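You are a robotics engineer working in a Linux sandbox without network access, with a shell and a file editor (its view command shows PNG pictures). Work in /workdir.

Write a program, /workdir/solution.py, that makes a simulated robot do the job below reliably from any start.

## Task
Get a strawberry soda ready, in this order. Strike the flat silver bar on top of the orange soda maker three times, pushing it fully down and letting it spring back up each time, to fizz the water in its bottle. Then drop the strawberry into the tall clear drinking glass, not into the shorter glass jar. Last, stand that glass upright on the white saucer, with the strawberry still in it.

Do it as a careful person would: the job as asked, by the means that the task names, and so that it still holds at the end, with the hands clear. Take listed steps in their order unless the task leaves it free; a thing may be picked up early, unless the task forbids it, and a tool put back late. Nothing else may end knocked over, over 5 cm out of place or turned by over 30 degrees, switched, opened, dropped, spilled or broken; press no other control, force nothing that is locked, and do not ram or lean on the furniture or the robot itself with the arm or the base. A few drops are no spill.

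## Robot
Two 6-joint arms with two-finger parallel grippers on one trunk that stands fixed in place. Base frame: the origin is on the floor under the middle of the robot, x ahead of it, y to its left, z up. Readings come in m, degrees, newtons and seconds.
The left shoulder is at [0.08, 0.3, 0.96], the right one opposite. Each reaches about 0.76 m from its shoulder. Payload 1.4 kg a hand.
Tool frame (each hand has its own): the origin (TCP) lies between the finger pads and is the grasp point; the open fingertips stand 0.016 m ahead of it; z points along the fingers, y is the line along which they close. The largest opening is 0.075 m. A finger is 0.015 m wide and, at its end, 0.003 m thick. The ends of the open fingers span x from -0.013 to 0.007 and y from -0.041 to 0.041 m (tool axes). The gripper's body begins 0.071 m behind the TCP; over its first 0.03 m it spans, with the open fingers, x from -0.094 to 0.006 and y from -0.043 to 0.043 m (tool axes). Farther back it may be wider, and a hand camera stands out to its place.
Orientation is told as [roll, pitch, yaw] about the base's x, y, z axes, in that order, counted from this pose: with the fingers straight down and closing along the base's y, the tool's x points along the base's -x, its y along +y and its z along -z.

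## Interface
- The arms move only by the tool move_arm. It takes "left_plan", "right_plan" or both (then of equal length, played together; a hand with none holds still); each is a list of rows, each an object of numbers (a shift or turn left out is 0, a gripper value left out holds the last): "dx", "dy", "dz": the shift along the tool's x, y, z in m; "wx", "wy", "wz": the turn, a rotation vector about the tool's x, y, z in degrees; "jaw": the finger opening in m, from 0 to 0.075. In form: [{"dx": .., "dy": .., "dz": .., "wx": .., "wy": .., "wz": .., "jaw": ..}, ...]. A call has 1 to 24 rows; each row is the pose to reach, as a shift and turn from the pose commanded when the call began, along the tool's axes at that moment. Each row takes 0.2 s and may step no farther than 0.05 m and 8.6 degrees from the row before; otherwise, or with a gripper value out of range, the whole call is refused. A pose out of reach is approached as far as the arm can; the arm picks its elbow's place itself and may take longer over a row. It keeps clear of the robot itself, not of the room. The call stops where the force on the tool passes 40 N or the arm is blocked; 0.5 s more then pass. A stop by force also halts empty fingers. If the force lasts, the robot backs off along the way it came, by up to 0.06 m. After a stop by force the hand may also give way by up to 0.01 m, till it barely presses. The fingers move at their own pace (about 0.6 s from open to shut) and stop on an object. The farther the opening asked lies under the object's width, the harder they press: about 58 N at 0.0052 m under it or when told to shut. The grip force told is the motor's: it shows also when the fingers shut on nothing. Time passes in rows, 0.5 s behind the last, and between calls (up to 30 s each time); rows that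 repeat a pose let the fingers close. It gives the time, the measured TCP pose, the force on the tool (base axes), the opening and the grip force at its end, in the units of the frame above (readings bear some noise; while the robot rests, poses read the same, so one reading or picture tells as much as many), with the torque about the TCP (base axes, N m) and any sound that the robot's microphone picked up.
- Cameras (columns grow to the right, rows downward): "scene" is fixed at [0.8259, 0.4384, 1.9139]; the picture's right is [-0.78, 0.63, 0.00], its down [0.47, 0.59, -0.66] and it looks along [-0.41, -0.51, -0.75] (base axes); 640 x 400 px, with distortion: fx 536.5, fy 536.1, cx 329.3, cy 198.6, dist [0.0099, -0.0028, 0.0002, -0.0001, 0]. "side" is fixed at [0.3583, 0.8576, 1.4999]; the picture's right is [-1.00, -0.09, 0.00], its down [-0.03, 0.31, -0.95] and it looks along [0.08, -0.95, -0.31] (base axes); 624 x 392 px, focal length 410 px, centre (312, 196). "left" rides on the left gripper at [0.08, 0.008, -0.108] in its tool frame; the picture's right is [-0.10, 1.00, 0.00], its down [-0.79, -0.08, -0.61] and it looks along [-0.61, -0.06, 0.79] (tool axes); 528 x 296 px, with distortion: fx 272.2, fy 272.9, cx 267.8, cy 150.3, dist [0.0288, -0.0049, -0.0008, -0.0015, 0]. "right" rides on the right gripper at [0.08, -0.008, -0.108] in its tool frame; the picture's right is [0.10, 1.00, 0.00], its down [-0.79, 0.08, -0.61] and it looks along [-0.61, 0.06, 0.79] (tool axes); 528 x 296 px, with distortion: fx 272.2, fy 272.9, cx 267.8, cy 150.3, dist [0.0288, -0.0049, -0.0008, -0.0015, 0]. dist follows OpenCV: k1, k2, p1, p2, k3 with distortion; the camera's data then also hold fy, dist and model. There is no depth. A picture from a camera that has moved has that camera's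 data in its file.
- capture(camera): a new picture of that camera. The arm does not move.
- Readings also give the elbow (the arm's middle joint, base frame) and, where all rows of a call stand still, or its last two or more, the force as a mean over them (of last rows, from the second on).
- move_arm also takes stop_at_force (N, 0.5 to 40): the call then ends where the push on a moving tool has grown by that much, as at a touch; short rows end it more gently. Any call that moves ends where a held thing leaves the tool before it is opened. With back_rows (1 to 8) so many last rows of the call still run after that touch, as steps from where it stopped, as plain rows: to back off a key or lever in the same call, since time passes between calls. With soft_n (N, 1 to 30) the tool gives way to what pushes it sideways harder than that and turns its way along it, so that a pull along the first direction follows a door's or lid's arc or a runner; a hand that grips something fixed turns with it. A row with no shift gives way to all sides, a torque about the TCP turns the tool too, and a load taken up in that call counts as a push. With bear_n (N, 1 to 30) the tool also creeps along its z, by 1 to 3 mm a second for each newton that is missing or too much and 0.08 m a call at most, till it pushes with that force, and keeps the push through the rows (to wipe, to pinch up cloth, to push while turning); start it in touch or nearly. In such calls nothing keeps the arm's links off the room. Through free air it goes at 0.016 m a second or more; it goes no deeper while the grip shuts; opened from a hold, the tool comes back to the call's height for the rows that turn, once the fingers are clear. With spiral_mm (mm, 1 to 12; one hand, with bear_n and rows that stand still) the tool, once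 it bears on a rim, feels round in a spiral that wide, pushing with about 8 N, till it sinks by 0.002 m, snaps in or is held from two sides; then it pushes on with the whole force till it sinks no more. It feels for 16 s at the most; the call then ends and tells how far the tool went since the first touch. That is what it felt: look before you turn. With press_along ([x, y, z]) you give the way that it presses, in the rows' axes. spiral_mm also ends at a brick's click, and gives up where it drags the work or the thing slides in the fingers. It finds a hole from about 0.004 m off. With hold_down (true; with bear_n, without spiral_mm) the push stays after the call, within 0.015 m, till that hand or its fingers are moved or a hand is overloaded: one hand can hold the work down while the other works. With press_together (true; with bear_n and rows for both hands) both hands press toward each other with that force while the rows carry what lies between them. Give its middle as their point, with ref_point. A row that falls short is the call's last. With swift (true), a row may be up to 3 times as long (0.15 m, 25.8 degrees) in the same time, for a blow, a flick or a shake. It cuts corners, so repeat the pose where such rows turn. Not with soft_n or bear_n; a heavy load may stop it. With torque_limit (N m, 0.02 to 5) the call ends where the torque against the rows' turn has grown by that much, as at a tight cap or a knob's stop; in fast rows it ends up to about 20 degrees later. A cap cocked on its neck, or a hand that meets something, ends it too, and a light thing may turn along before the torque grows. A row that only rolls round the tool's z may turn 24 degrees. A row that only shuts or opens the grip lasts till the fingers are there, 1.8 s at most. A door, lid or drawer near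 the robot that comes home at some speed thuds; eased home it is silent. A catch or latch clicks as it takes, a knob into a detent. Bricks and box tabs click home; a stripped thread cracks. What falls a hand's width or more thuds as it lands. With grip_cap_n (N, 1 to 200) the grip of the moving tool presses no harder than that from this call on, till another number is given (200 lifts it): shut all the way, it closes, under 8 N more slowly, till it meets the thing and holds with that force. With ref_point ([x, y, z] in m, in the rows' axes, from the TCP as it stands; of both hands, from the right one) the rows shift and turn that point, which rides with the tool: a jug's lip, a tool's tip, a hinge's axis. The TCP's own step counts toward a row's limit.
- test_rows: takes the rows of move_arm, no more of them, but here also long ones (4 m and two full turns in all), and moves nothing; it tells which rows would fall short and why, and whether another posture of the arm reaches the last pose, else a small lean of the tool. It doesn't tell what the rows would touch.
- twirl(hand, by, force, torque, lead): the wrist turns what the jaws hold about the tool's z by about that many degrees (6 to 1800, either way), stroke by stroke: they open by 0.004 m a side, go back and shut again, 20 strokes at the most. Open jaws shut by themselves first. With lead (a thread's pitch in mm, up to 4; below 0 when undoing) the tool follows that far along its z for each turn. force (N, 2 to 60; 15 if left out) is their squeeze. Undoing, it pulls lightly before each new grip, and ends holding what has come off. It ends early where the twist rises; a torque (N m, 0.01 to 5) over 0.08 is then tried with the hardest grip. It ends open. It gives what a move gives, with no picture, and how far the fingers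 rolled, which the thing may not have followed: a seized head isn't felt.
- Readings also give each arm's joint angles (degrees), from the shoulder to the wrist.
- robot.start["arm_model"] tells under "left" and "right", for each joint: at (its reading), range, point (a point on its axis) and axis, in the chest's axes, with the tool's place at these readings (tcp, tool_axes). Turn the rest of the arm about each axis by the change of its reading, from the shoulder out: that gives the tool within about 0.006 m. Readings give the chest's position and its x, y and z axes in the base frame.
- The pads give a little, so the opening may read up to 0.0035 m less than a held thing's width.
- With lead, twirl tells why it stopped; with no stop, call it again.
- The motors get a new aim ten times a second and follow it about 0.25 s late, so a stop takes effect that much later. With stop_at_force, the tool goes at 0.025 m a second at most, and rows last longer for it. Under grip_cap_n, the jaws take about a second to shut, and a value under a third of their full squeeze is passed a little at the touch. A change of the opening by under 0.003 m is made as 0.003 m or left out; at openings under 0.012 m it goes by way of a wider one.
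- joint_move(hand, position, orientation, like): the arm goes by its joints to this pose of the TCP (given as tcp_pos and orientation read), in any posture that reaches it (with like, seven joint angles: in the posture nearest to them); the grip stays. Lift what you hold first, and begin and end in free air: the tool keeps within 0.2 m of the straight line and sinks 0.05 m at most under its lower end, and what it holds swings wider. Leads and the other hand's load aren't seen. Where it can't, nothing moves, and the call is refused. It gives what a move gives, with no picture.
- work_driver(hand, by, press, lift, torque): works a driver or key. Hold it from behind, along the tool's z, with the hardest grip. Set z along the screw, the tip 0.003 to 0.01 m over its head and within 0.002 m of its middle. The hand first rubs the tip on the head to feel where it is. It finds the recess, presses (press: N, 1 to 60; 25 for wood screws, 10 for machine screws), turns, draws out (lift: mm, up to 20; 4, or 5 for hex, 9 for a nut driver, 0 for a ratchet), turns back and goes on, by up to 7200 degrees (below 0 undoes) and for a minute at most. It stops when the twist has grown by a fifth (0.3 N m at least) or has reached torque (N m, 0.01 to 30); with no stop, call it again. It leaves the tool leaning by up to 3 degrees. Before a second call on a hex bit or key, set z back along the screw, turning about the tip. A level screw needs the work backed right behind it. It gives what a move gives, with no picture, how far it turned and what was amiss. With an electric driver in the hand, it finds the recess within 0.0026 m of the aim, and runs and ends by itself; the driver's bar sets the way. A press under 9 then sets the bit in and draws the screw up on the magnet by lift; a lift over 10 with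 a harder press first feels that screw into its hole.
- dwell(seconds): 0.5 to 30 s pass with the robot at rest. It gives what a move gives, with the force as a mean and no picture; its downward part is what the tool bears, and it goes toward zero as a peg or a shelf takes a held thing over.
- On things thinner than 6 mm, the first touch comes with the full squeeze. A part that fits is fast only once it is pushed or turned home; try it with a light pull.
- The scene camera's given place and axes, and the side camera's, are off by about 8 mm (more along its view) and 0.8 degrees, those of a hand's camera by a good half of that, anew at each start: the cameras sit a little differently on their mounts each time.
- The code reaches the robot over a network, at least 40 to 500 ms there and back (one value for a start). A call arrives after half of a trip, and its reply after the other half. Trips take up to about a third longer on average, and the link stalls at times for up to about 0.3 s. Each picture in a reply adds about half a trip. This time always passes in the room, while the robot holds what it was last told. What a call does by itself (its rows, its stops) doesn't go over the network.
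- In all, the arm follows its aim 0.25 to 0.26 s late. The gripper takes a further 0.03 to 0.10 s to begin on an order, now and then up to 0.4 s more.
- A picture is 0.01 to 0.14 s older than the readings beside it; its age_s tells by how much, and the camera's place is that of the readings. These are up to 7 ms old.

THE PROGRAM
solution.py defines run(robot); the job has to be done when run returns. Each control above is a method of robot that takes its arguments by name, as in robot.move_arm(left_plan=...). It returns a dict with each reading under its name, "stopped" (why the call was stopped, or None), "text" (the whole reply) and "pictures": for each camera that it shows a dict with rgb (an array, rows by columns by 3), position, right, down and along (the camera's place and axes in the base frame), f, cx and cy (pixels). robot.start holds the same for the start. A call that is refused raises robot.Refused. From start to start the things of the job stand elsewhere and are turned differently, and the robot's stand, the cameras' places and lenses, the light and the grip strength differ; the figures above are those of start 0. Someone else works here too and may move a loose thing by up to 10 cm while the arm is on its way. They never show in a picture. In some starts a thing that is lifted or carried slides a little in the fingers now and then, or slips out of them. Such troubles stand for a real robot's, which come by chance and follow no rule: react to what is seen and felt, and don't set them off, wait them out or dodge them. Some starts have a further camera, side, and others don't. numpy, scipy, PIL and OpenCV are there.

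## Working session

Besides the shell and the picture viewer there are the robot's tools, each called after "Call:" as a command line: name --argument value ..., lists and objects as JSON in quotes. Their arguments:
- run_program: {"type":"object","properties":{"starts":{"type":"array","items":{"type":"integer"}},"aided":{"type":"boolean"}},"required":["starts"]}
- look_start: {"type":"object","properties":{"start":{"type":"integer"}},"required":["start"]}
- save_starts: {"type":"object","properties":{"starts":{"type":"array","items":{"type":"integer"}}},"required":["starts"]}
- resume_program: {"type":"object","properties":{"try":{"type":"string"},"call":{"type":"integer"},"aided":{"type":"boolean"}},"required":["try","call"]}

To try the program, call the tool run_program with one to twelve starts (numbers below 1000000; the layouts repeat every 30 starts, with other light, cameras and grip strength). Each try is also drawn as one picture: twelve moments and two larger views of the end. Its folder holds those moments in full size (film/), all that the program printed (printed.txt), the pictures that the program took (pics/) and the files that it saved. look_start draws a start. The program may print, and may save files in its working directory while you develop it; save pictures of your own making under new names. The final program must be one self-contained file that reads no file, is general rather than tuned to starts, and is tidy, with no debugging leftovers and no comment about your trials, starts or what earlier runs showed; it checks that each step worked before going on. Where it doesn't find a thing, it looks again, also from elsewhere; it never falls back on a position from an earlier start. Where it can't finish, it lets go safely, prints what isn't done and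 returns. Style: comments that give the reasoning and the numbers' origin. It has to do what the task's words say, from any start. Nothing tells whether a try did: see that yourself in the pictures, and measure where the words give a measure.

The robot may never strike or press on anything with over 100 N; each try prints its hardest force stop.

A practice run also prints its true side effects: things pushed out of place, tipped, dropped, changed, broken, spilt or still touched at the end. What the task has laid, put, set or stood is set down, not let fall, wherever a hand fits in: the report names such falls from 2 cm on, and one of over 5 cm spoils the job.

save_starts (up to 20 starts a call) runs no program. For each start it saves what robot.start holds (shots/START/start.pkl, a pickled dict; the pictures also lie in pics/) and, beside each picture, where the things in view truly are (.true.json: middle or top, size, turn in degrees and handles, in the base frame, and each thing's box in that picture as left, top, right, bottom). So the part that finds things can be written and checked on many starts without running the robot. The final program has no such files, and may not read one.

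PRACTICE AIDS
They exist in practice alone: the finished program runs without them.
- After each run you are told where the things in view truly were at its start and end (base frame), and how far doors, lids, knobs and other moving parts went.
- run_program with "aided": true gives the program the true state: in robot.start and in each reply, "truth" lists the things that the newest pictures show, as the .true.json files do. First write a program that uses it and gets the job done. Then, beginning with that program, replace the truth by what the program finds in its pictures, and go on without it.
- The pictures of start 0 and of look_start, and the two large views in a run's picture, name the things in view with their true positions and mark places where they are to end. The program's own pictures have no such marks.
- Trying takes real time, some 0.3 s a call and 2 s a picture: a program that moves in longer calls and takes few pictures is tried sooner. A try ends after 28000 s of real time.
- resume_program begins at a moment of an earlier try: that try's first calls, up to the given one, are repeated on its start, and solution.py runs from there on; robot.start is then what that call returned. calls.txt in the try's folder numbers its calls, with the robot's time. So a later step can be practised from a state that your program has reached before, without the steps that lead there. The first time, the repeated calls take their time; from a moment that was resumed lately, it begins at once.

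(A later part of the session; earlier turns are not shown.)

```bash
cd /workdir/dev; ls; wc -l p*.py; cat build.sh; cat p2_find.py
```

```text
build.sh
common.py
devtail.py
e1.py
e2.py
e3.py
e4.py
e5.py
ed.py
ev.pkl
ev.py
evs.py
explib.py
f1.py
f2.py
fizzonly.py
force.py
force2.py
force3.py
force4.py
log.py
m0.png
m1.png
m2.png
m3.png
m4.png
mk2.py
mkreplay.py
mkset.py
mods.py
o.png
o1.png
o2.png
old
p0_head.py
p1_vis.py
p2_find.py
p3_arm.py
p4_job.py
replay72.py
rig12.py
rig13.py
rig14.py
rig15.py
rig16.py
rig17.py
rig18.py
rig19.py
rig20.py
rig21.py
rig22.py
rig23.py
rig24.py
rig25.py
rig26.py
rig27.py
rig28.py
rig29.py
rig30.py
rigtail.py
sets
sets.py
show.py
showlog.py
summ.py
t1.py
t10.py
t100.py
t101.py
t102.py
t103.py
t104.py
t105.py
t106.py
t107.py
t108.pkl
t108.py
t109.py
t11.py
t110.py
t12.py
t13.py
t14.py
t15.py
t16.py
t17.py
t18.py
t19.py
t2.py
t20.py
t21.py
t22.pkl
t22.py
t23.py
t24.py
t25.py
t26.py
t27.py
t28.py
t29.py
t3.py
t30.py
t31.py
t32.py
t33.py
t34.py
t35.py
t4.py
t40.py
t41.py
t42.py
t43.py
t44.py
t45.py
t46.py
t47.py
t48.py
t5.py
t50.py
t51.py
t52.py
t53.py
t54.py
t55.py
t56.py
t57.py
t58.py
t59.py
t6.py
t60.py
t61.py
t62.py
t63.py
t64.py
t65.py
t66.py
t67.py
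t68.py
t69.py
t7.py
t70.py
t71.py
t72.py
t73.py
t8.py
t80.py
t81.py
t9.py
t90.pkl
t90.py
t91.py
t92.py
t93.py
t94.py
t95.py
t96.py
t97.py
t98.py
t99.py
tl.py
v0.py
v1.py
v2.py
v3.py
x1.py
x_head.py
x_tail.py
z.png
   48 p0_head.py
  110 p1_vis.py
  287 p2_find.py
  270 p3_arm.py
  644 p4_job.py
 1359 total
#!/bin/bash
# dev: with harness;  final: without
cd /workdir/dev
if [ "$1" = final ]; then cat p[0-9]_*.py | grep -v '#DEV' > ../solution.py; else cat p[0-9]_*.py devtail.py > ../solution.py; fi
python3 -c "import ast;ast.parse(open('/workdir/solution.py').read())" && wc -l ../solution.py


# ---------------------------------------------------------------------------------------------
# Finding things. A pose is (x, y, z of the foot, lean toward x, lean toward y[, turn]).
# ---------------------------------------------------------------------------------------------

@dataclass
class Sighting:
    place: np.ndarray   # the point under the thing's middle, on what it stands on
    axes: np.ndarray    # columns: the thing's own x, y and up
    score: float        # how well the picture bears it out: 0 not at all, about 0.8 at best
    share: float = 1.0  # the part of its outline that is in view

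    def point(self, own):
        return self.place + self.axes @ own


def axes_of(poses):
    up = unit(np.c_[poses[:, 3:5], np.ones(len(poses))])
    turn = poses[:, 5] if poses.shape[1] > 5 else np.zeros(len(poses))
    side = unit(np.cross(up, np.c_[np.cos(turn), np.sin(turn), np.zeros(len(poses))]))
    return np.stack([np.cross(side, up), side, up], -1)


def height_error(view, poses):
    return ((view.eye - poses[:, :3]) * axes_of(poses)[:, :, 2]).sum(1) - view.height


def oddness(view, poses):
    """Squared standard scores of poses, for things that stand upright on the counter."""
    return ((height_error(view, poses) / view.height_doubt) ** 2
            + ((poses[:, 3:5] - view.lean) ** 2).sum(1) / view.doubt ** 2)


def scatter(view, near, reach, count):
    """Likely poses of something upright, strewn over a disc of the counter."""
    noise = np.random.default_rng(0)
    angle, distance = noise.uniform(0, 2 * np.pi, count), reach * np.sqrt(noise.uniform(0, 1, count))
    poses = np.c_[near[0] + distance * np.cos(angle), near[1] + distance * np.sin(angle), np.zeros(count),
                  noise.normal(view.lean, 0.6 * view.doubt, (count, 2))]
    poses[:, 2] = height_error(view, poses) + noise.normal(0, view.height_doubt / 2, count)
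    return poses


class Lathe:
    """Points of a round thing, by radius, angle from the side facing the camera, and height."""

    def __init__(self, view, poses):
        self.foot, self.up = poses[:, None, :3], axes_of(poses)[:, None, :, 2]
        to_eye = view.eye - self.foot
        self.eye_height = (to_eye * self.up).sum(-1, keepdims=True)
        to_eye = to_eye - self.eye_height * self.up
        self.eye_distance = np.linalg.norm(to_eye, axis=-1, keepdims=True)
        self.near = unit(to_eye)
        self.side = np.cross(self.up, self.near)

    def at(self, radius, angle, height):
        return self.foot + radius * (np.cos(angle) * self.near + np.sin(angle) * self.side) + height * self.up


def like(step, expected):
    """About 1 for a step of the expected size; 0 for none, and for one far too big to be it."""
    ratio = step / expected
    return ratio / (1 + (ratio / 2) ** 4)


def glass_evidence(view, poses, width, height=GLASS_HEIGHT):
    """Rows of signs for a glass at each pose, about 1 each if it is there, and NaN where hidden."""
    def radius(level):
        # Of its hollow. The wall around that is 0.004 thick.
        return 0.026 + 0.006 * (level - GLASS_FLOOR) / (height - GLASS_FLOOR)

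    glass = Lathe(view, poses)
    graze = np.arccos(np.clip(radius(glass.eye_height) / glass.eye_distance, -0.99, 0.99))
    levels = spread_over(GLASS_FLOOR, height, 12)
    signs = []
    for hand in (1, -1):
        # From outside, each side shows as a step to darker, then a dark line where the tint sets in.
        outer, inner = (view.edge(glass.at(radius(levels) + wall, hand * graze, levels), -hand * glass.side)
                        for wall in (0.004, 0.0))
        signs += [np.tanh(-view.step("light", outer, width) / 0.15),
                  np.tanh(view.groove("light", inner, 2 * width) / 0.1),
                  like(view.step("tint", inner, width), 0.03)]
    near = spread_over(-0.85, 0.85, 12) * graze
    far = np.pi + spread_over(-0.85, 0.85, 12) * (np.pi - graze)
    # Across the floor's edge and either half of the rim, one more wall lies toward the other end.
    for angles, level, other in ((near, GLASS_FLOOR, height), (near, height, GLASS_FLOOR),
                                 (far, height, GLASS_FLOOR)):
        arc = glass.at(radius(level), angles, level)
        edge = view.edge(arc, glass.at(radius(other), angles, other) - arc)
        signs.append(like(view.step("tint", edge, width), 0.02))
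    # Jugs and bottles look much alike, but they stand on wood or coloured plastic.
    ground = view.sample("plain", 2, view.project(glass.at(0.04, spread_over(-2, 2, 10), 0)))
    return np.hstack(signs) * np.minimum(np.nan_to_num(ground, nan=1).mean(1, keepdims=True) + 0.2, 1)


def jar_evidence(view, poses, width):
    return glass_evidence(view, poses, width, JAR_HEIGHT)


def saucer_evidence(view, poses, width):
    """The rim is a little greener than the counter, and brighter (all that is left in glare)."""
    saucer = Lathe(view, poses)
    rim = saucer.at(SAUCER_RADIUS, spread_over(-np.pi, np.pi, 48), SAUCER_HEIGHT)
    edge = view.edge(rim, saucer.at(0, 0, SAUCER_HEIGHT) - rim)
    return (like(view.step("tint", edge, width), 0.02) + np.tanh(view.step("light", edge, width) / 0.15)) / 2


def best_apart(poses, scores, count):
    """The best poses of those that lie 0.015 or more from a better one."""
    chosen = []
    while len(chosen) < count and np.isfinite(scores).any():
        chosen.append(poses[np.argmax(scores)])
        scores = np.where(np.linalg.norm(poses[:, :3] - chosen[-1][:3], axis=1) < 0.015, -np.inf, scores)
    return chosen


def search(view, evidence, near, reach, keep=5):
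    """The best few fits of a round thing within `reach` of `near`, best first."""
    def fit(poses, width, hidden=0.0):
        return np.nan_to_num(evidence(view, poses, width), nan=hidden).mean(1) - 0.008 * oddness(view, poses)

    def score(poses, width, hidden=0.0):
        # Things mostly stay put, so a fit well over 0.015 from `near` has to be better by 0.12.
        return fit(poses, width, hidden) + 0.12 / (1 + (apart(poses[:, :3], near) / 0.015) ** 2)

    def fair(poses, width):
        # Hidden signs count half of what true ones do, else the fit would shrink from what hides it.
        return score(poses, width, hidden=0.3)

    # From 8 mm, which draws in a rough guess, to 2 mm; but never finer than colours are sharp.
    widths = np.maximum(np.array([0.008, 0.005, 0.003, 0.002]) * view.pixels_per_metre(near), [3, 2.5, 2, 1.5])
    poses = np.vstack([scatter(view, near, 0.02, 2000), scatter(view, near, reach, int(min(4e5 * reach ** 2, 40000)))])
    poses = poses[in_working_area(poses[:, :3])][:30000]  # cv2.remap takes under 32768 rows
    if len(poses) == 0:
        return []
    spread = np.array([0.008] * 3 + [0.6 * view.doubt] * 2)
    poses = refine(score, best_apart(poses, score(poses, widths[0]), 24), spread, widths[:2], 64)
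    poses = refine(fair, best_apart(poses, score(poses, widths[1]), keep), spread / 2, widths[1:], 128)
    poses = poses[np.argsort(-fair(poses, widths[2]))]
    shares = np.isfinite(evidence(view, poses, widths[3])).mean(1)
    found = map(Sighting, poses[:, :3], axes_of(poses), fit(poses, widths[2]), shares)
    return [sighting for sighting in found if apart(sighting.place, near) < reach + 0.02 and in_working_area(sighting.place)]


def find_saucers(view, near, reach):
    return search(view, saucer_evidence, near, reach)


def find_glasses(view, near, reach):
    return search(view, glass_evidence, near, reach)


def is_jar(view, glass):
    """The jar is the same glass but shorter. The more of a glass is hidden, the better it fits as one, too."""
    margin = 0.09 + 0.3 * (1 - glass.share)
    return any(jar.score > glass.score + margin for jar in search(view, jar_evidence, glass.place, 0.04, keep=2))


# The berry's side, as (radius, height over its centre) when it stands on its leaves.
BERRY_PROFILE = np.array([(0.007, -0.0145), (0.0135, -0.0075), (0.011, 0.0045), (0.0025, 0.0155)])


def berry_extent(cosines):
    """How far the berry reaches from its centre in directions at these cosines to its axis."""
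    cosines = np.clip(cosines, -1, 1)[..., None]
    return (BERRY_PROFILE[:, 0] * np.sqrt(1 - cosines ** 2) + BERRY_PROFILE[:, 1] * cosines).max(-1)


def fit_berry(view, outline):
    """Place the berry so that it touches all planes that touch the outline, however it lies."""
    rays = view.rays(outline)
    middle = unit(rays.mean(0))
    across = unit(np.cross(middle, view.axes[0]))
    angles = spread_over(0, 2 * np.pi, 24)
    ways = np.cos(angles) * across + np.sin(angles) * np.cross(middle, across)
    slopes = (rays @ ways.T) / (rays @ middle)[:, None]
    # Where the outline runs along a finger or the picture's edge, it isn't the berry's own.
    free = cv2.erode(view.open.astype(np.uint8), np.ones((5, 5), np.uint8), borderValue=0)
    columns, rows = outline[slopes.argmax(0)].T
    own = free[rows, columns] > 0
    if own.sum() < 10:
        return None
    normals = unit(ways - slopes.max(0)[:, None] * middle)[own]
    distance = BERRY_RADIUS / np.mean(slopes.max(0))
    # The outline is good to about a pixel as a whole. The counter's height is the second gauge of
    # distance, good to 8 mm and to what the camera's doubtful tilt makes of the way there.
    edge_doubt = (distance / view.focal[0] + 0.0002) * np.sqrt(len(normals)) / 2
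    counter_doubt = 0.008 + view.doubt * distance * np.linalg.norm(flat(middle))
    lies = np.vstack([UP, unit(np.random.default_rng(0).standard_normal((150, 3)))])
    depths = berry_extent(-lies[:, 2])
    system = np.vstack([normals / edge_doubt, UP / counter_doubt])
    wanted = np.vstack([-berry_extent(normals @ lies.T) / edge_doubt,
                        (COUNTER + depths - view.eye[2]) / counter_doubt])
    centres = np.linalg.lstsq(system, wanted, rcond=None)[0]
    misfits = ((system @ centres - wanted) ** 2).sum(0)
    misfits[1:] += 0.15  # it stands unless the outline says otherwise
    best = np.argmin(misfits)
    return Sighting(view.eye + centres[:, best] - depths[best] * UP, np.eye(3),
                    0.8 * np.exp(-misfits[best] / 20), own.mean())


def find_berries(view, near, reach, redness=1.0):
    red = cv2.GaussianBlur(view.layers["red"], (0, 0), 0.7) / redness
    # The orange soda maker has reddish specks, a third as red as the berry that they would stick to.
    _, patches = cv2.connectedComponents((red > 0.25).astype(np.uint8))
    parts = np.isin(patches, patches[red > np.maximum(0.25, 0.4 * cv2.dilate(red, np.ones((35, 35))))])
    # Seen from its stalk, the ring of leaves cuts the red in two; gaps of up to 0.006 are bridged.
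    bridge = cv2.getStructuringElement(cv2.MORPH_ELLIPSE, (min(int(0.006 * view.pixels_per_metre(near)), 15) | 1,) * 2)
    whole = cv2.morphologyEx(parts.astype(np.uint8), cv2.MORPH_CLOSE, bridge)
    outlines, _ = cv2.findContours(whole & view.open, cv2.RETR_EXTERNAL, cv2.CHAIN_APPROX_NONE)
    found = []
    for outline in outlines:
        left, top, width, height = cv2.boundingRect(outline)
        if cv2.contourArea(outline) >= 12 and red[top:top + height, left:left + width].max() > 0.55:
            found.append(fit_berry(view, outline[:, 0]))
    return sorted((berry for berry in found if berry and apart(berry.place, near) < reach),
                  key=lambda berry: -berry.score)


def over_berry(view):
    """The line of sight over the top of the berry in a held glass, at worst the steepest in view."""
    # The hand's camera hangs upside down, and the glass fills the middle of its picture.
    column = int(view.centre[0])
    red = view.layers["red"][:int(view.centre[1]), column - 70:column + 70]
    # Where the berry is pale, so is its edge; but orange seen through the glass never passes 0.25.
    _, patches = cv2.connectedComponents((red > np.clip(0.4 * np.percentile(red, 99), 0.15, 0.25)).astype(np.uint8))
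    cores = np.bincount(patches[red > 0.25], minlength=1)
    row = np.nonzero(patches == cores.argmax())[0].max() + 1 if cores.max() > 100 else 0
    return view.rays([(column, row)])[0]


def block(low, high, rounding=0.0):
    """Points that span a box with rounded edges."""
    low, high = np.array(low), np.array(high)
    corner = (high - low) / 2 - rounding + rounding * unit(np.array(list(itertools.product((0, 1), repeat=3)))[1:])
    return np.vstack([(low + high) / 2 + corner * signs for signs in itertools.product((-1, 1), repeat=3)])


def pillar(x, *rings):
    """Points that span an upright round part, from its rings' (radius, height)."""
    angles = spread_over(0, 2 * np.pi, 20)
    return np.vstack([np.c_[x + radius * np.cos(angles), radius * np.sin(angles), np.full(20, height)]
                      for radius, height in rings])


# The soda maker (x runs from its middle to its back), fitted to its outline in pictures. Each part
# has 1 if it is orange, and hides those before it: plate, column, bottle, head, bar.
MAKER_PARTS = [(block((-0.12, -0.065, 0.0), (0.12, 0.065, 0.02), 0.008), 1),
               (pillar(0.066, (0.048, 0.02), (0.048, 0.329)), 1),
               (pillar(-0.05, (0.04, 0.025), (0.04, 0.135), (0.019, 0.27)), 0),
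               (block((-0.087, -0.037, 0.27), (0.05, 0.037, 0.329), 0.015), 1),
               (block((-0.1, -0.018, 0.352), (0.065, 0.018, 0.362)), 0)]
BAR_END = np.array([-0.09, 0.0, 0.362])  # on top of the bar, 0.01 from its free end


def find_makers(view, near, reach):
    """Draw the soda maker over the picture, and move it till it covers the orange."""
    orange = cv2.dilate(view.layers["orange"], np.ones((3, 3), np.uint8))  # its edges shine white
    gain = ((np.round(2 * orange) - 1) * view.open).astype(np.float32)
    size = np.count_nonzero(gain > 0)
    if size < 300:
        return []

    def tally(poses):
        """For each pose: the pixels in view that it covers, and of these the orange less the rest."""
        axes = axes_of(poses).transpose(0, 2, 1)
        corners = [np.round(16 * view.project(poses[:, None, :3] + points @ axes)).astype(np.int32)
                   for points, _ in MAKER_PARTS]
        for k in range(len(poses)):
            drawn = np.zeros(gain.shape, np.uint8)
            for pixels, (_, colour) in zip(corners, MAKER_PARTS):
                cv2.fillConvexPoly(drawn, cv2.convexHull(pixels[k]), colour, cv2.LINE_8, 4)
            drawn &= view.open
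            area = cv2.countNonZero(drawn)
            yield area, cv2.mean(gain, drawn)[0] * area

    def score(poses, _=None):
        # Its bottle faces the robot, give or take 0.3 rad.
        covered = np.array([value for _, value in tally(poses)]) / size
        return covered - 0.003 * (oddness(view, poses) + (poses[:, 5] / 0.3) ** 2)

    poses = np.pad(scatter(view, near, reach, 1500), ((0, 0), (0, 1)))
    spread = [0.02, 0.02, 0.012, 0.5 * view.doubt, 0.5 * view.doubt, 0.15]
    pose = refine(score, [poses[np.argmax(score(poses))]], spread, [None] * 4)
    area, value = next(tally(pose))
    return [Sighting(pose[0, :3], axes_of(pose)[0], 0.8 * value / max(area, 1000))]
```

```bash
cd /workdir/dev; cat p4_job.py
```

```text
# ---------------------------------------------------------------------------------------------
# The job
# ---------------------------------------------------------------------------------------------

class Unfinished(Exception):
    """The job can't be taken further."""


MAKER, BERRY, GLASS, SAUCER = "soda maker", "strawberry", "glass", "saucer"
FINDERS = {MAKER: find_makers, BERRY: find_berries, GLASS: find_glasses, SAUCER: find_saucers}
ENOUGH = {MAKER: 0.55, BERRY: 0.5, GLASS: 0.37, SAUCER: 0.4}  # the least scores that count as seen
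SIZES = {GLASS: (GLASS_RADIUS, GLASS_HEIGHT), SAUCER: (SAUCER_RADIUS, SAUCER_HEIGHT)}
COUNTER_MIDDLE = np.array([0.5, 0.0, COUNTER])
NUDGED = 0.14  # how far from its last place a thing is sought: someone's 0.1 m, and our own error

BERRY_JAW = 0.049                           # leaves 0.011 a side
BERRY_PAD = np.array([-0.001, 0.0, 0.008])  # the spot of the pads that takes the berry; tool frame
BERRY_WAIST = 0.013                         # its height then, which leaves the tips 0.004 off the counter
GLASS_WAIST = 0.062  # over the glass's centre of weight, and the gripper's body clears the rim by 0.012
CARRY_LIFT = SAUCER_HEIGHT + 0.015  # clears the saucer, yet a glass that slides right down is still held


@dataclass
class Hold:
    """How the glass sits in the hand."""
    foot: np.ndarray     # its foot, in the tool frame
    tilt: float          # the hand's tilt that keeps it upright
    berry: float = None  # how high over the foot the top of the berry in it was first seen
    slid: float = 0.0
    setbacks: int = 0

    def pose(self, place, heading):
        """The hand's pose that has the glass upright with its foot at this place."""
        axes = attitude(heading, self.tilt)
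        return place - axes @ self.foot, axes

    def watch(self, arm):
        """Follow the glass as it slides. That hardly shows on the glass, but well on the berry in it."""
        view, foot = arm.look(), arm.place + arm.axes @ self.foot
        ray = over_berry(view)
        level = view.eye[2] + apart(view.eye, foot) * ray[2] / np.linalg.norm(flat(ray)) - foot[2]
        if self.berry is None:
            self.berry = level
        self.foot = self.foot + (level - self.berry) * UP @ arm.axes
        note('watch', level - self.berry, self.foot, arm.gap, view=view, found=[])  #DEV
        self.slid += self.berry - level
        # Held near its rim, the glass hangs askew by up to 12 degrees; so it is put down and gripped anew.
        if self.slid > 0.01:
            self.slid = 0.0
            raise Setback("the glass has slid in the fingers")


class Job:
    def __init__(self, robot):
        self.robot = robot
        self.arms = [Arm(robot, side) for side in BASES]
        self.working = None  # the arm that is out; the other is parked
        self.places = {}     # where each thing was last seen
        self.sought = set(FINDERS)  # the things that are yet to be found, or found again
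        self.leads = {}      # where the last survey puts those
        self.surveys = 0
        self.swerve = 0      # degrees by which the hand heads off the straight way to a thing
        self.strikes = 0
        self.misses = []     # the headings from which the berry, as it lies now, has been missed
        self.handled = False  # whether the fingers have been at the berry
        self.berry_in = False
        self.at_glass = False  # whether the working hand's fingers are at or round the glass
        self.hold = None

    # Getting about

    def rise(self, arm):
        for _ in range(2):
            if arm.place[2] < TRAVEL_HEIGHT - 0.025:
                arm.line(*(arm.over(arm.place, arm.axes) or arm.drawn_in(arm.heading_to(arm.place))))
            arm.hang_free()

    def park(self):
        arm = self.working
        self.rise(arm)
        arm.swing(*arm.drawn_in(arm.heading_to(arm.place)))
        arm.swing(*arm.drawn_in(35 * arm.outward))
        self.working = None

    def travel(self, arm, place, axes, jaw=WIDE_OPEN):
        """Take a hand to a pose at travelling height or above."""
        if self.working not in (None, arm):
            self.park()
        self.working = arm
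        self.rise(arm)
        here, there = arm.heading_to(arm.place), arm.heading_to(place)
        if max(arm.place[2], place[2]) > TRAVEL_HEIGHT + 0.1:  # to or from the bar
            arm.swing(*arm.drawn_in(here))
            arm.swing(*arm.drawn_in(there))
        arm.glide(place, axes, jaw=None if arm.load else jaw)

    def nearest(self, place):
        return min(self.arms, key=lambda arm: apart(arm.base, place))

    def clearance(self, arm, poses, gap, foot, *others):
        """The least room between the hand at these poses and the appliances, its own arm or these things.

        The counter is taken to be level with the foot that the poses aim at, as that errs with them.
        """
        maker = self.places[MAKER]
        # Upright cylinders, as (place, radius, height over the counter): the soda maker's plate, bottle
        # and column, its neighbours in the row of appliances, and the arm's own post.
        around = [(maker + [-0.05, 0, 0], 0.095, 0.02), (maker + [-0.05, 0, 0], 0.055, 0.365),
                  (maker + [0.06, 0, 0], 0.06, 0.365), (maker + [0, 0.35, 0], 0.15, 0.365),
                  (maker + [0, -0.35, 0], 0.15, 0.365), (arm.base, 0.05, 0.35)]
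        around += [(self.places[name], *SIZES[name]) for name in others]
        points = np.vstack([place + hand_points(gap) @ axes.T for place, axes in poses])
        return min(np.maximum(apart(points, place) - radius, points[:, 2] - foot[2] - height).min()
                   for place, radius, height in around)

    def free_spots(self, *others):
        """Places clear of these things and as far out as glass and saucer, from the middle outward."""
        ahead = (self.places[GLASS][0] + self.places[SAUCER][0]) / 2
        spots = (np.array([ahead, aside, COUNTER]) for aside in sorted(np.arange(-0.3, 0.31, 0.02), key=abs))
        return [spot for spot in spots if all(apart(spot, self.places[name]) > 0.13 for name in others)]

    # Looking

    def survey(self):
        """Sweep the counter with each hand's camera, and list where the things may be."""
        views = []
        for arm in self.arms:
            snapshots = []
            for heading in ((10, -20, -45), (25, -5, -33))[self.surveys % 2]:
                self.travel(arm, *arm.drawn_in(heading * arm.outward))
                snapshots.append(arm.snapshot())
            # Each pose of the arms hides another part of the counter from the fixed cameras.
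            views += [View(self.robot.capture(camera=camera)["pictures"][camera])
                      for camera in ("scene", "side") if camera in self.robot.start["pictures"]]
            if not self.surveys:
                arm.calibrate(snapshots)
            views += [arm.view(*snapshot) for snapshot in snapshots]
        self.surveys += 1
        for view in views: note('survey', view=view, found=[])  #DEV
        for name in self.sought:
            seen = [sighting for view in views for sighting in FINDERS[name](view, COUNTER_MIDDLE, 0.6)
                    if sighting.score > ENOUGH[name] and self.may_be(name, view, sighting)]
            self.leads[name] = self.agree(seen, ENOUGH[name])
        note('leads', self.leads)  #DEV

    def in_front(self, name, place):
        """Loose things stand before the row of appliances, whose jugs and bottles look much like the glass."""
        return name == MAKER or MAKER in self.sought or place[0] < self.places[MAKER][0] - 0.12

    def may_be(self, name, view, sighting):
        """Rule out look-alikes. A glass that is seen again where it just was needn't be told from the jar."""
        return self.in_front(name, sighting.place) and not (name == GLASS and name in self.sought
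                                                            and is_jar(view, sighting))

    @staticmethod
    def agree(sightings, enough):
        """Places that the sightings point to, those with the most support first."""
        places = np.array([sighting.place for sighting in sightings]).reshape(-1, 3)
        weights = np.array([max(sighting.score - enough, 0) ** 2 for sighting in sightings])
        close = apart(places[:, None], places[None]) < 0.06
        leads = []
        while weights.any() and len(leads) < 3:
            members = close[np.argmax(close @ weights)]
            leads.append(flat(np.average(places, 0, weights * members)) + COUNTER * UP)
            weights[members] = 0
        return leads

    def vantage(self, arm, name, place):
        """A pose whose camera has the thing whole in view, between and just under the fingertips."""
        heading = arm.heading_to(place) + self.swerve
        if name == MAKER:
            return arm.steepest(place + BAR_END - 0.24 * toward(heading) - 0.04 * UP, heading, 50) or arm.drawn_in(heading)
        middle, off_fingers = (GLASS_HEIGHT / 2, 24 if arm.load else 28) if name == GLASS else (0.015, 23)
        for tilt in range(15, 56, 5):
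            axes = attitude(heading, tilt)
            camera = axes @ CAMERA_AT
            back = (TRAVEL_HEIGHT + camera[2] - COUNTER - middle) * np.tan(np.radians(tilt + off_fingers))
            pose = flat(place - camera) - back * toward(heading) + TRAVEL_HEIGHT * UP, axes
            if arm.reaches(*pose):
                return pose
        return arm.drawn_in(heading)

    def spot(self, view, name, near, reach=NUDGED):
        """The thing in this picture, or None. Its place is kept."""
        found = [sighting for sighting in FINDERS[name](view, near, reach) if self.may_be(name, view, sighting)]
        note(name, [(s.place.round(3).tolist(), round(s.score, 2), round(s.share, 2)) for s in found[:2]], view=view, found=found)  #DEV
        found = rescue(view, name, near, reach, found)  #DEV
        if not found or found[0].score < ENOUGH[name] * max(found[0].share, 0.45):
            # What lies behind a clear or white thing may hide it, so the next look is from elsewhere.
            self.swerve = {0: 20, 20: -20, -20: 0}[self.swerve]
            return None
        self.places[name] = found[0].place
        self.sought.discard(name)
        return found[0]

    def expect(self, view, name, near, within):
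        """The thing, which has to be where the move that is under way was planned for."""
        seen = self.spot(view, name, near)
        if not seen or apart(seen.place, near) > within:
            raise Setback(f"the {name} isn't where it was")
        return seen

    def guesses(self, name):
        """Where to look for a thing: at its last place, then where one survey after another points."""
        last = self.places.get(name)
        if last is not None:
            yield last
            yield last - 0.08 * unit(flat(last - self.nearest(last).base))  # it may lie under the hand
        for _ in range(2):
            self.sought.add(name)
            if name not in self.leads:
                self.survey()
            for lead in self.leads.pop(name):
                self.sought.add(name)
                if self.in_front(name, lead):
                    yield lead

    def inspect(self, name, arm=None):
        """Go and see the thing from close by. Gives its sighting and the view."""
        for guess in self.guesses(name):
            for _ in range(3):
                looker = arm or self.nearest(guess)
                self.travel(looker, *self.vantage(looker, name, guess))
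                view = looker.look()
                seen = self.spot(view, name, guess)
                if not seen:
                    break
                if apart(seen.place, guess) < 0.035:
                    return seen, view
                guess = seen.place
        raise Unfinished(f"the {name} is nowhere to be seen")

    def get_ready(self):
        for arm in self.arms:
            # The hands may hang in front of the counter's edge, so first straight up.
            arm.line(flat(arm.place) - [0.005, 0, 0] + max(arm.place[2], 1.01) * UP, attitude(0, 5))
            self.working = arm
            self.park()
        for name in (MAKER, SAUCER, BERRY, GLASS):
            self.inspect(name)
        return True

    # Fizzing

    def fizz(self):
        maker, _ = self.inspect(MAKER)
        arm, heading = self.working, self.working.heading_to(maker.point(BAR_END))
        # A second look from just before the bar, where the hand's wrong tilt hardly matters.
        before = arm.steepest(maker.point(BAR_END) - 0.11 * toward(heading) - 0.015 * UP, heading, 65)
        if before is None:
            raise Setback("the bar is out of reach")
        arm.swing(*before, jaw=0.05)
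        bar = self.expect(arm.look(), MAKER, maker.place, 0.06).point(BAR_END)
        # The fingers point a little up, so that their flat undersides meet the bar at its very end.
        # They start 0.048 over it and overlap it by 0.034; for more reach they point higher and overlap less.
        for beyond, tilt in (*itertools.product([0.008], (100, 105, 110, 115)), (0.002, 115), (-0.004, 115), (-0.004, 120)):
            place, axes = bar + beyond * toward(heading) + 0.048 * UP, attitude(heading, tilt)
            if arm.elbow(place, axes) > STRETCHED:
                break
        note('beyond', beyond, tilt)  #DEV
        # Nearly shut, so that the bar can't pass between them; and at their height before they go over it.
        arm.glide(place - 0.08 * toward(heading), axes, jaw=0.02)
        arm.settle(place - 0.05 * toward(heading), within=0.008)
        try:
            arm.settle(place, within=0.008)
            while self.strikes < 3:
                self.strike(arm, place, axes)
        finally:
            arm.shift(arm.place - 0.08 * toward(heading), pace=0.03)
        return True

    def strike(self, arm, place, axes):
        """One blow, from this pose down to the bar's stop and up again."""
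        heading, tilt = heading_and_tilt(axes)
        note('up', arm.place - place, 'lever', lever())  #DEV
        # The bar clicks halfway, and stops 0.02 down, where it needs some 5 N. The soft arm gives that
        # only when held back by up to 0.07, while it yields backward and its wrist by 12 degrees. So it is
        # aimed that far past the stop, and it is no mishap if it calls itself blocked after resting there.
        # Three rows make 0.2 m/s; with two, the hand meets the stop with over 40 N.
        down = flat(arm.aim[0]) + (place[2] - 0.12) * UP + 0.012 * toward(heading), attitude(heading, tilt - 12)
        replies = [arm.follow(straight(arm.aim, down, 0.05), swift=True)]
        note('strike', tilt, arm.place - place, 'lever', lever())  #DEV
        if arm.place[2] < place[2] - 0.09:
            raise Setback("the fingers went past the bar")
        if not replies[0]["stopped"] and arm.place[2] < down[0][2] + 0.075:
            replies.append(arm.follow([(flat(down[0]) + (arm.place[2] - 0.083) * UP, down[1])], swift=True))
< truncated lines 289-347 >
...erry_grip([self.working], berry) or self.plan_berry_grip(self.arms, berry)
        # Once dropped or pushed it lies on its side, and rolls away unless taken from above.
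        if plan is None or self.handled and apart(berry, self.places[GLASS]) < 0.11:
            self.put_glass_aside()
            raise Setback("the glass was in the way")
        arm, grip, before = plan
        note('berry plan', arm.side, heading_and_tilt(grip[1]), arm.heading_to(grip[0]))  #DEV
        self.travel(arm, *arm.over(*before), jaw=BERRY_JAW)
        arm.line(before[0] + 0.01 * UP, before[1])
        sag = arm.aim[0][2] - arm.place[2]
        goal = grip[0] + self.expect(arm.look(), BERRY, berry, 0.03).place - berry
        arm.settle(goal - 0.025 * grip[1][:, 2], within=0.004)
        self.misses.append(heading_and_tilt(grip[1])[0])
        # Two good looks from this close agree within 0.006; more means that one of them has misjudged it.
        goal = grip[0] + self.expect(arm.look(), BERRY, berry + goal - grip[0], 0.008).place - berry
        self.handled = True
        self.straddle(arm, goal, sag)
        note('straddle', arm.place - goal)  #DEV
        # It is 0.027 across and 0.0305 long, and 5 N is under the 7 N that would dent it.
        arm.pinch(BERRY, 5, 0.02, 0.0305)
        # Held by its ends it tends to squirt out, so other headings are tried first.
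        if arm.gap > 0.028 and len(self.misses) < 3:
            arm.release(BERRY_JAW)
            raise Setback("the strawberry lies lengthwise between the fingers")
        # It goes straight up at first, for the counter's edge may be close behind it.
        arm.shift(arm.place + 0.03 * UP, pace=0.015)
        self.misses = []

    def lay_berry(self, arm, spots):
        """Lay the berry on the first of these spots that the hand gets at."""
        for spot in spots:
            plan = self.plan_berry_grip([arm], spot)
            if plan:
                _, grip, before = plan
                self.travel(arm, *arm.over(*before))
                arm.line(*before)
                arm.settle(grip[0] + 0.006 * UP, within=0.004)
                arm.release(BERRY_JAW)
                self.places[BERRY] = spot
                return
        raise Unfinished("there is no room to lay the strawberry down")

    def release_berry(self, arm):
        """Bring the berry just over the rim and let go, if the glass is still seen under it."""
        glass, _ = self.inspect(GLASS, arm)
        heading = arm.heading_to(glass.place) + self.swerve
        # At 25 degrees or more, the gripper's body hardly juts out beyond the glass.
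        pose = arm.steepest(flat(glass.point(GLASS_HEIGHT * UP)) + (TRAVEL_HEIGHT + 0.01) * UP, heading, 25)
        if pose is None or heading_and_tilt(pose[1])[1] > 75:
            self.lay_berry(arm, self.free_spots(GLASS, SAUCER))
            raise Setback("the glass is out of this arm's reach")
        arm.glide(*pose)
        arm.settle(glass.point((GLASS_HEIGHT + 0.035) * UP) - arm.axes @ BERRY_PAD, within=0.003)
        glass = self.expect(arm.look(), GLASS, glass.place, 0.025)
        arm.settle(glass.point((GLASS_HEIGHT + 0.035) * UP) - arm.axes @ BERRY_PAD, within=0.005)
        arm.release(arm.gap + 0.015)

    def see_berry_in(self, glass, view):
        self.berry_in = False
        # Bright light on the glass may leave the berry in it only a third as red.
        for berry in (berry for redness in (1, 0.6, 0.35) for berry in find_berries(view, glass.place, 0.1, redness)):
            # Where the line of sight meets the level at which a berry lies in the glass. Inside,
            # that is within 0.014 of the axis; outside, 0.036 or more from it.
            ray, up = berry.place + BERRY_RADIUS * UP - view.eye, glass.axes[:, 2]
            middle = glass.point((GLASS_FLOOR + BERRY_RADIUS) * UP)
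            off = np.linalg.norm(view.eye + ray * ((middle - view.eye) @ up) / (ray @ up) - middle)
            note('in glass?', off, berry.score)  #DEV
            if off < 0.026 and berry.score > 0.3:
                self.berry_in, self.places[BERRY] = True, glass.place
        return self.berry_in

    def drop_berry(self):
        arm = next((arm for arm in self.arms if arm.load), None)
        if arm is None:
            if self.see_berry_in(*self.inspect(GLASS)):
                return True
            self.pick_berry()
            arm = self.working
        try:
            self.release_berry(arm)
        finally:
            self.places[BERRY] = flat(arm.place) + COUNTER * UP  # whether it was let go or slipped out
        return False

    # The glass

    def glass_poses(self, arm, foot):
        """The best (gripping pose, pose before it) for a glass that stands or is to stand here, or None."""
        best, least = None, np.inf
        for swerve, tilt in itertools.product(range(-60, 61, 10), (50, 55, 60)):
            heading = arm.heading_to(foot) + swerve
            grip = foot + GLASS_WAIST * UP, attitude(heading, tilt)
            before = grip[0] - 0.065 * toward(heading), grip[1]
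            cost = abs(swerve - self.swerve) / 40 + abs(tilt - 55) / 10
            # Sagging under the glass, the hand is aimed up to 0.025 higher than it carries.
            if cost > least or not (arm.reaches(grip[0] + (CARRY_LIFT + 0.025) * UP, grip[1])
                                    and arm.reaches(*before) and arm.over(*before)):
                continue
            room = self.clearance(arm, [grip, before], WIDE_OPEN, foot, SAUCER)
            cost += 100 * max(0.02 - room, 0)
            if room > 0.002 and cost < least:
                best, least = (grip, before), cost
        return best

    def carrier(self, goal):
        """The arm that takes the glass there with the least stretch, and its heading there; or None."""
        glass = self.places[GLASS]
        for arm in sorted(self.arms, key=lambda arm: max(apart(arm.base, glass), apart(arm.base, goal))):
            poses = self.glass_poses(arm, glass) and self.glass_poses(arm, goal)
            if poses:
                return arm, heading_and_tilt(poses[0][1])[0]
        return None

    def sight_saucer(self, arm, heading):
        """See the saucer from about the pose that will stand the glass on it, where the arm errs alike."""
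        planned = self.places[SAUCER]
        saucer, _ = self.inspect(SAUCER, arm)
        if apart(saucer.place, planned) > 0.04:
            raise Setback("the saucer isn't where it was")
        for back, swerve in itertools.product((0.075, 0.115), (0, -15, 15, -30, 30)):
            # Any closer or higher, and the saucer leaves the picture.
            low = (saucer.place - back * toward(heading + swerve) + (GLASS_WAIST + 0.015) * UP,
                   attitude(heading + swerve, 55))
            if (arm.reaches(*low) and arm.over(*low)
                    and self.clearance(arm, [low], WIDE_OPEN, saucer.place, GLASS) > 0.02):
                self.travel(arm, *arm.over(*low))
                arm.line(*low)
                return self.expect(arm.look(), SAUCER, saucer.place, 0.03)
        return saucer

    def grip_glass(self, arm):
        """Slide the open fingers round the glass, with 0.004 to spare a side, and shut them."""
        planned = self.inspect(GLASS, arm)[0].place
        poses = self.glass_poses(arm, planned)
        if poses is None:
            raise Setback("the glass is out of this arm's reach")
        grip, before = poses
        self.travel(arm, *arm.over(*before))
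        arm.line(before[0] + 0.005 * UP, before[1])
        self.at_glass = True
        for back in (0.055, 0.04, 0.0):
            glass = self.expect(arm.look(), GLASS, planned, 0.035)
            arm.settle(glass.point(GLASS_WAIST * UP) - back * unit(grip[0] - before[0]), within=0.0015 if back else 0.004)
        arm.grip(GLASS, 25, 0.06, 0.074)
        # The fingers have centred it between them.
        self.hold = Hold((glass.place - arm.place) @ arm.axes * [1, 0, 1], heading_and_tilt(arm.axes)[1])

    def carry_glass(self, arm, goal, heading):
        """Lift the glass and take it over the goal, in short hops with a look before each."""
        start = flat(arm.place + arm.axes @ self.hold.foot) + self.places[GLASS][2] * UP
        # The appliances stand at the back, so it goes sideways at the nearer of the two distances.
        near, far = sorted((start, goal), key=lambda place: place[0])
        corners = np.array([start, [near[0], far[1], far[2]], goal])
        count = 2 + int(np.abs(goal - start).sum() / 0.06)
        for place, turn in zip(along(corners, count), np.linspace(heading_and_tilt(arm.axes)[0], heading, count)):
            if self.berry_in:
                self.hold.watch(arm)
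            arm.settle(*self.hold.pose(place + CARRY_LIFT * UP, turn), within=0.008)
            if self.berry_in and apart(place, self.places[SAUCER]) > SAUCER_RADIUS + GLASS_RADIUS + 0.02:
                self.places[GLASS] = place  # the latest spot where it can be put down

    def lower_glass(self, arm, place, heading):
        """Bring the glass from its carrying height down onto this place."""
        if self.berry_in:
            self.hold.watch(arm)
        arm.settle(*self.hold.pose(place + 0.03 * UP, heading), within=0.003)
        over = self.hold.pose(place + 0.015 * UP, heading)
        arm.shift(*over)
        self.touch_down(arm, *over)

    @staticmethod
    def touch_down(arm, over, axes):
        """Sink straight down from this pose till what is under the glass has taken its weight."""
        # The glass weighs the hand down by up to 0.02, so the aim goes on that far after the touch.
        sag = arm.aim[0][2] - arm.place[2]
        for _ in range(14):
            arm.shift(flat(over) + (arm.place[2] - 0.007) * UP, axes)
            note('lower', arm.place[2] - over[2] + 0.015, arm.aim[0] - arm.place, heading_and_tilt(arm.axes), arm.gap)  #DEV
            if arm.aim[0][2] - arm.place[2] < sag - 0.022:
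                break

    def leave_glass(self, arm):
        arm.release(WIDE_OPEN)
        self.at_glass = False
        arm.shift(arm.place - 0.07 * toward(heading_and_tilt(arm.axes)[0]), pace=0.012)

    def stand_glass(self, arm, spot, heading):
        """Stand the held glass on a bare spot of the counter."""
        self.carry_glass(arm, spot, heading)
        self.lower_glass(arm, spot, heading)
        self.places[GLASS] = spot
        self.leave_glass(arm)

    def put_glass_aside(self):
        """Stand the glass near the middle, where it is in nothing's way and both arms reach it."""
        for spot in self.free_spots(BERRY, SAUCER):
            carrier = self.carrier(spot)
            if carrier:
                self.grip_glass(carrier[0])
                return self.stand_glass(carrier[0], spot, carrier[1])
        raise Unfinished("no hand can get at the glass")

    def place_glass(self):
        glass, view = self.inspect(GLASS)
        if not self.see_berry_in(glass, view):
            self.persist(self.drop_berry)
            return False
        if apart(glass.place, self.places[SAUCER]) < 0.05:
            # The glass stands flat within 0.014 of the saucer's middle; beyond, it leans on the slope.
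            saucer = self.spot(view, SAUCER, glass.place)
            note('on saucer?', saucer and apart(saucer.place, glass.place))  #DEV
            if saucer and apart(saucer.place, glass.place) < 0.014:
                return True
        if not any(self.glass_poses(arm, self.places[SAUCER]) for arm in self.arms):
            self.inspect(SAUCER)
            raise Setback("no hand can get at the saucer")
        carrier = self.carrier(self.places[SAUCER])
        if carrier is None:
            self.put_glass_aside()
            return False
        arm, heading = carrier
        saucer = self.sight_saucer(arm, heading)
        self.grip_glass(arm)
        self.carry_glass(arm, saucer.place, heading)
        self.lower_glass(arm, saucer.point(SAUCER_FLOOR * UP), heading)
        # Only this low does the camera see the saucer again, half of it and through the glass.
        self.expect(arm.look().trust(saucer), SAUCER, saucer.place, 0.018)
        self.places[GLASS] = self.places[BERRY] = saucer.place
        self.leave_glass(arm)
        return False

    # The whole

    def put_glass_back(self):
        """A glass that a setback has left in the hand goes down where that is safe, or else where it is."""
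        arm = self.working
        if arm is None or arm.load != GLASS:
            return
        self.hold.setbacks += 1
        # With no berry in it to watch, a slide shows only when the glass meets the counter and stops the arm.
        if self.berry_in and self.hold.setbacks < 5:
            return self.stand_glass(arm, self.places[GLASS], heading_and_tilt(arm.axes)[0])
        self.places[GLASS] = flat(arm.place + arm.axes @ self.hold.foot) + COUNTER * UP
        with contextlib.suppress(Setback):  # a stop on the way down means that it stands, too
            self.touch_down(arm, arm.place, arm.axes)
        self.leave_glass(arm)

    def draw_back(self):
        """A low, empty hand opens and draws back the way it came."""
        arm = self.working
        if arm is None or arm.load:
            return
        if self.at_glass:
            self.leave_glass(arm)
        elif arm.place[2] < COUNTER + GLASS_HEIGHT:
            arm.release(np.clip(arm.gap, BERRY_JAW, WIDE_OPEN))
            arm.shift(arm.place - 0.03 * arm.axes[:, 2])

    def persist(self, step):
        """Repeat a step till it sees that it is done."""
        trouble, self.swerve = "it doesn't look done", 0
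        for _ in range(12):
            try:
                self.put_glass_back()
                if step():
                    return
            except Setback as setback:
                trouble = setback
                note('SETBACK', setback)  #DEV
                with contextlib.suppress(Setback):
                    self.draw_back()
        raise Unfinished(trouble)

    def finish(self):
        """Put down the berry if it is still held, and take the hands away."""
        for arm in self.arms:
            if arm.load == BERRY:
                self.lay_berry(arm, [self.places[BERRY], *self.free_spots(GLASS, SAUCER)])
        if self.working:
            self.park()
        return True


def run(robot):
    job = Job(robot)
    steps = [("find the things", job.get_ready), ("strike the bar three times", job.fizz),
             ("drop the strawberry into the glass", job.drop_berry),
             ("stand the glass on the saucer", job.place_glass)]
    try:
        while steps:
            job.persist(steps[0][1])
            steps.pop(0)
    except (Unfinished, robot.Refused) as trouble:
        print(f"Not done: {'; '.join(name for name, _ in steps)} ({trouble}).")
    try:
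        job.persist(job.finish)
    except (Unfinished, robot.Refused) as trouble:
        print(f"The hands aren't clear ({trouble}).")
```

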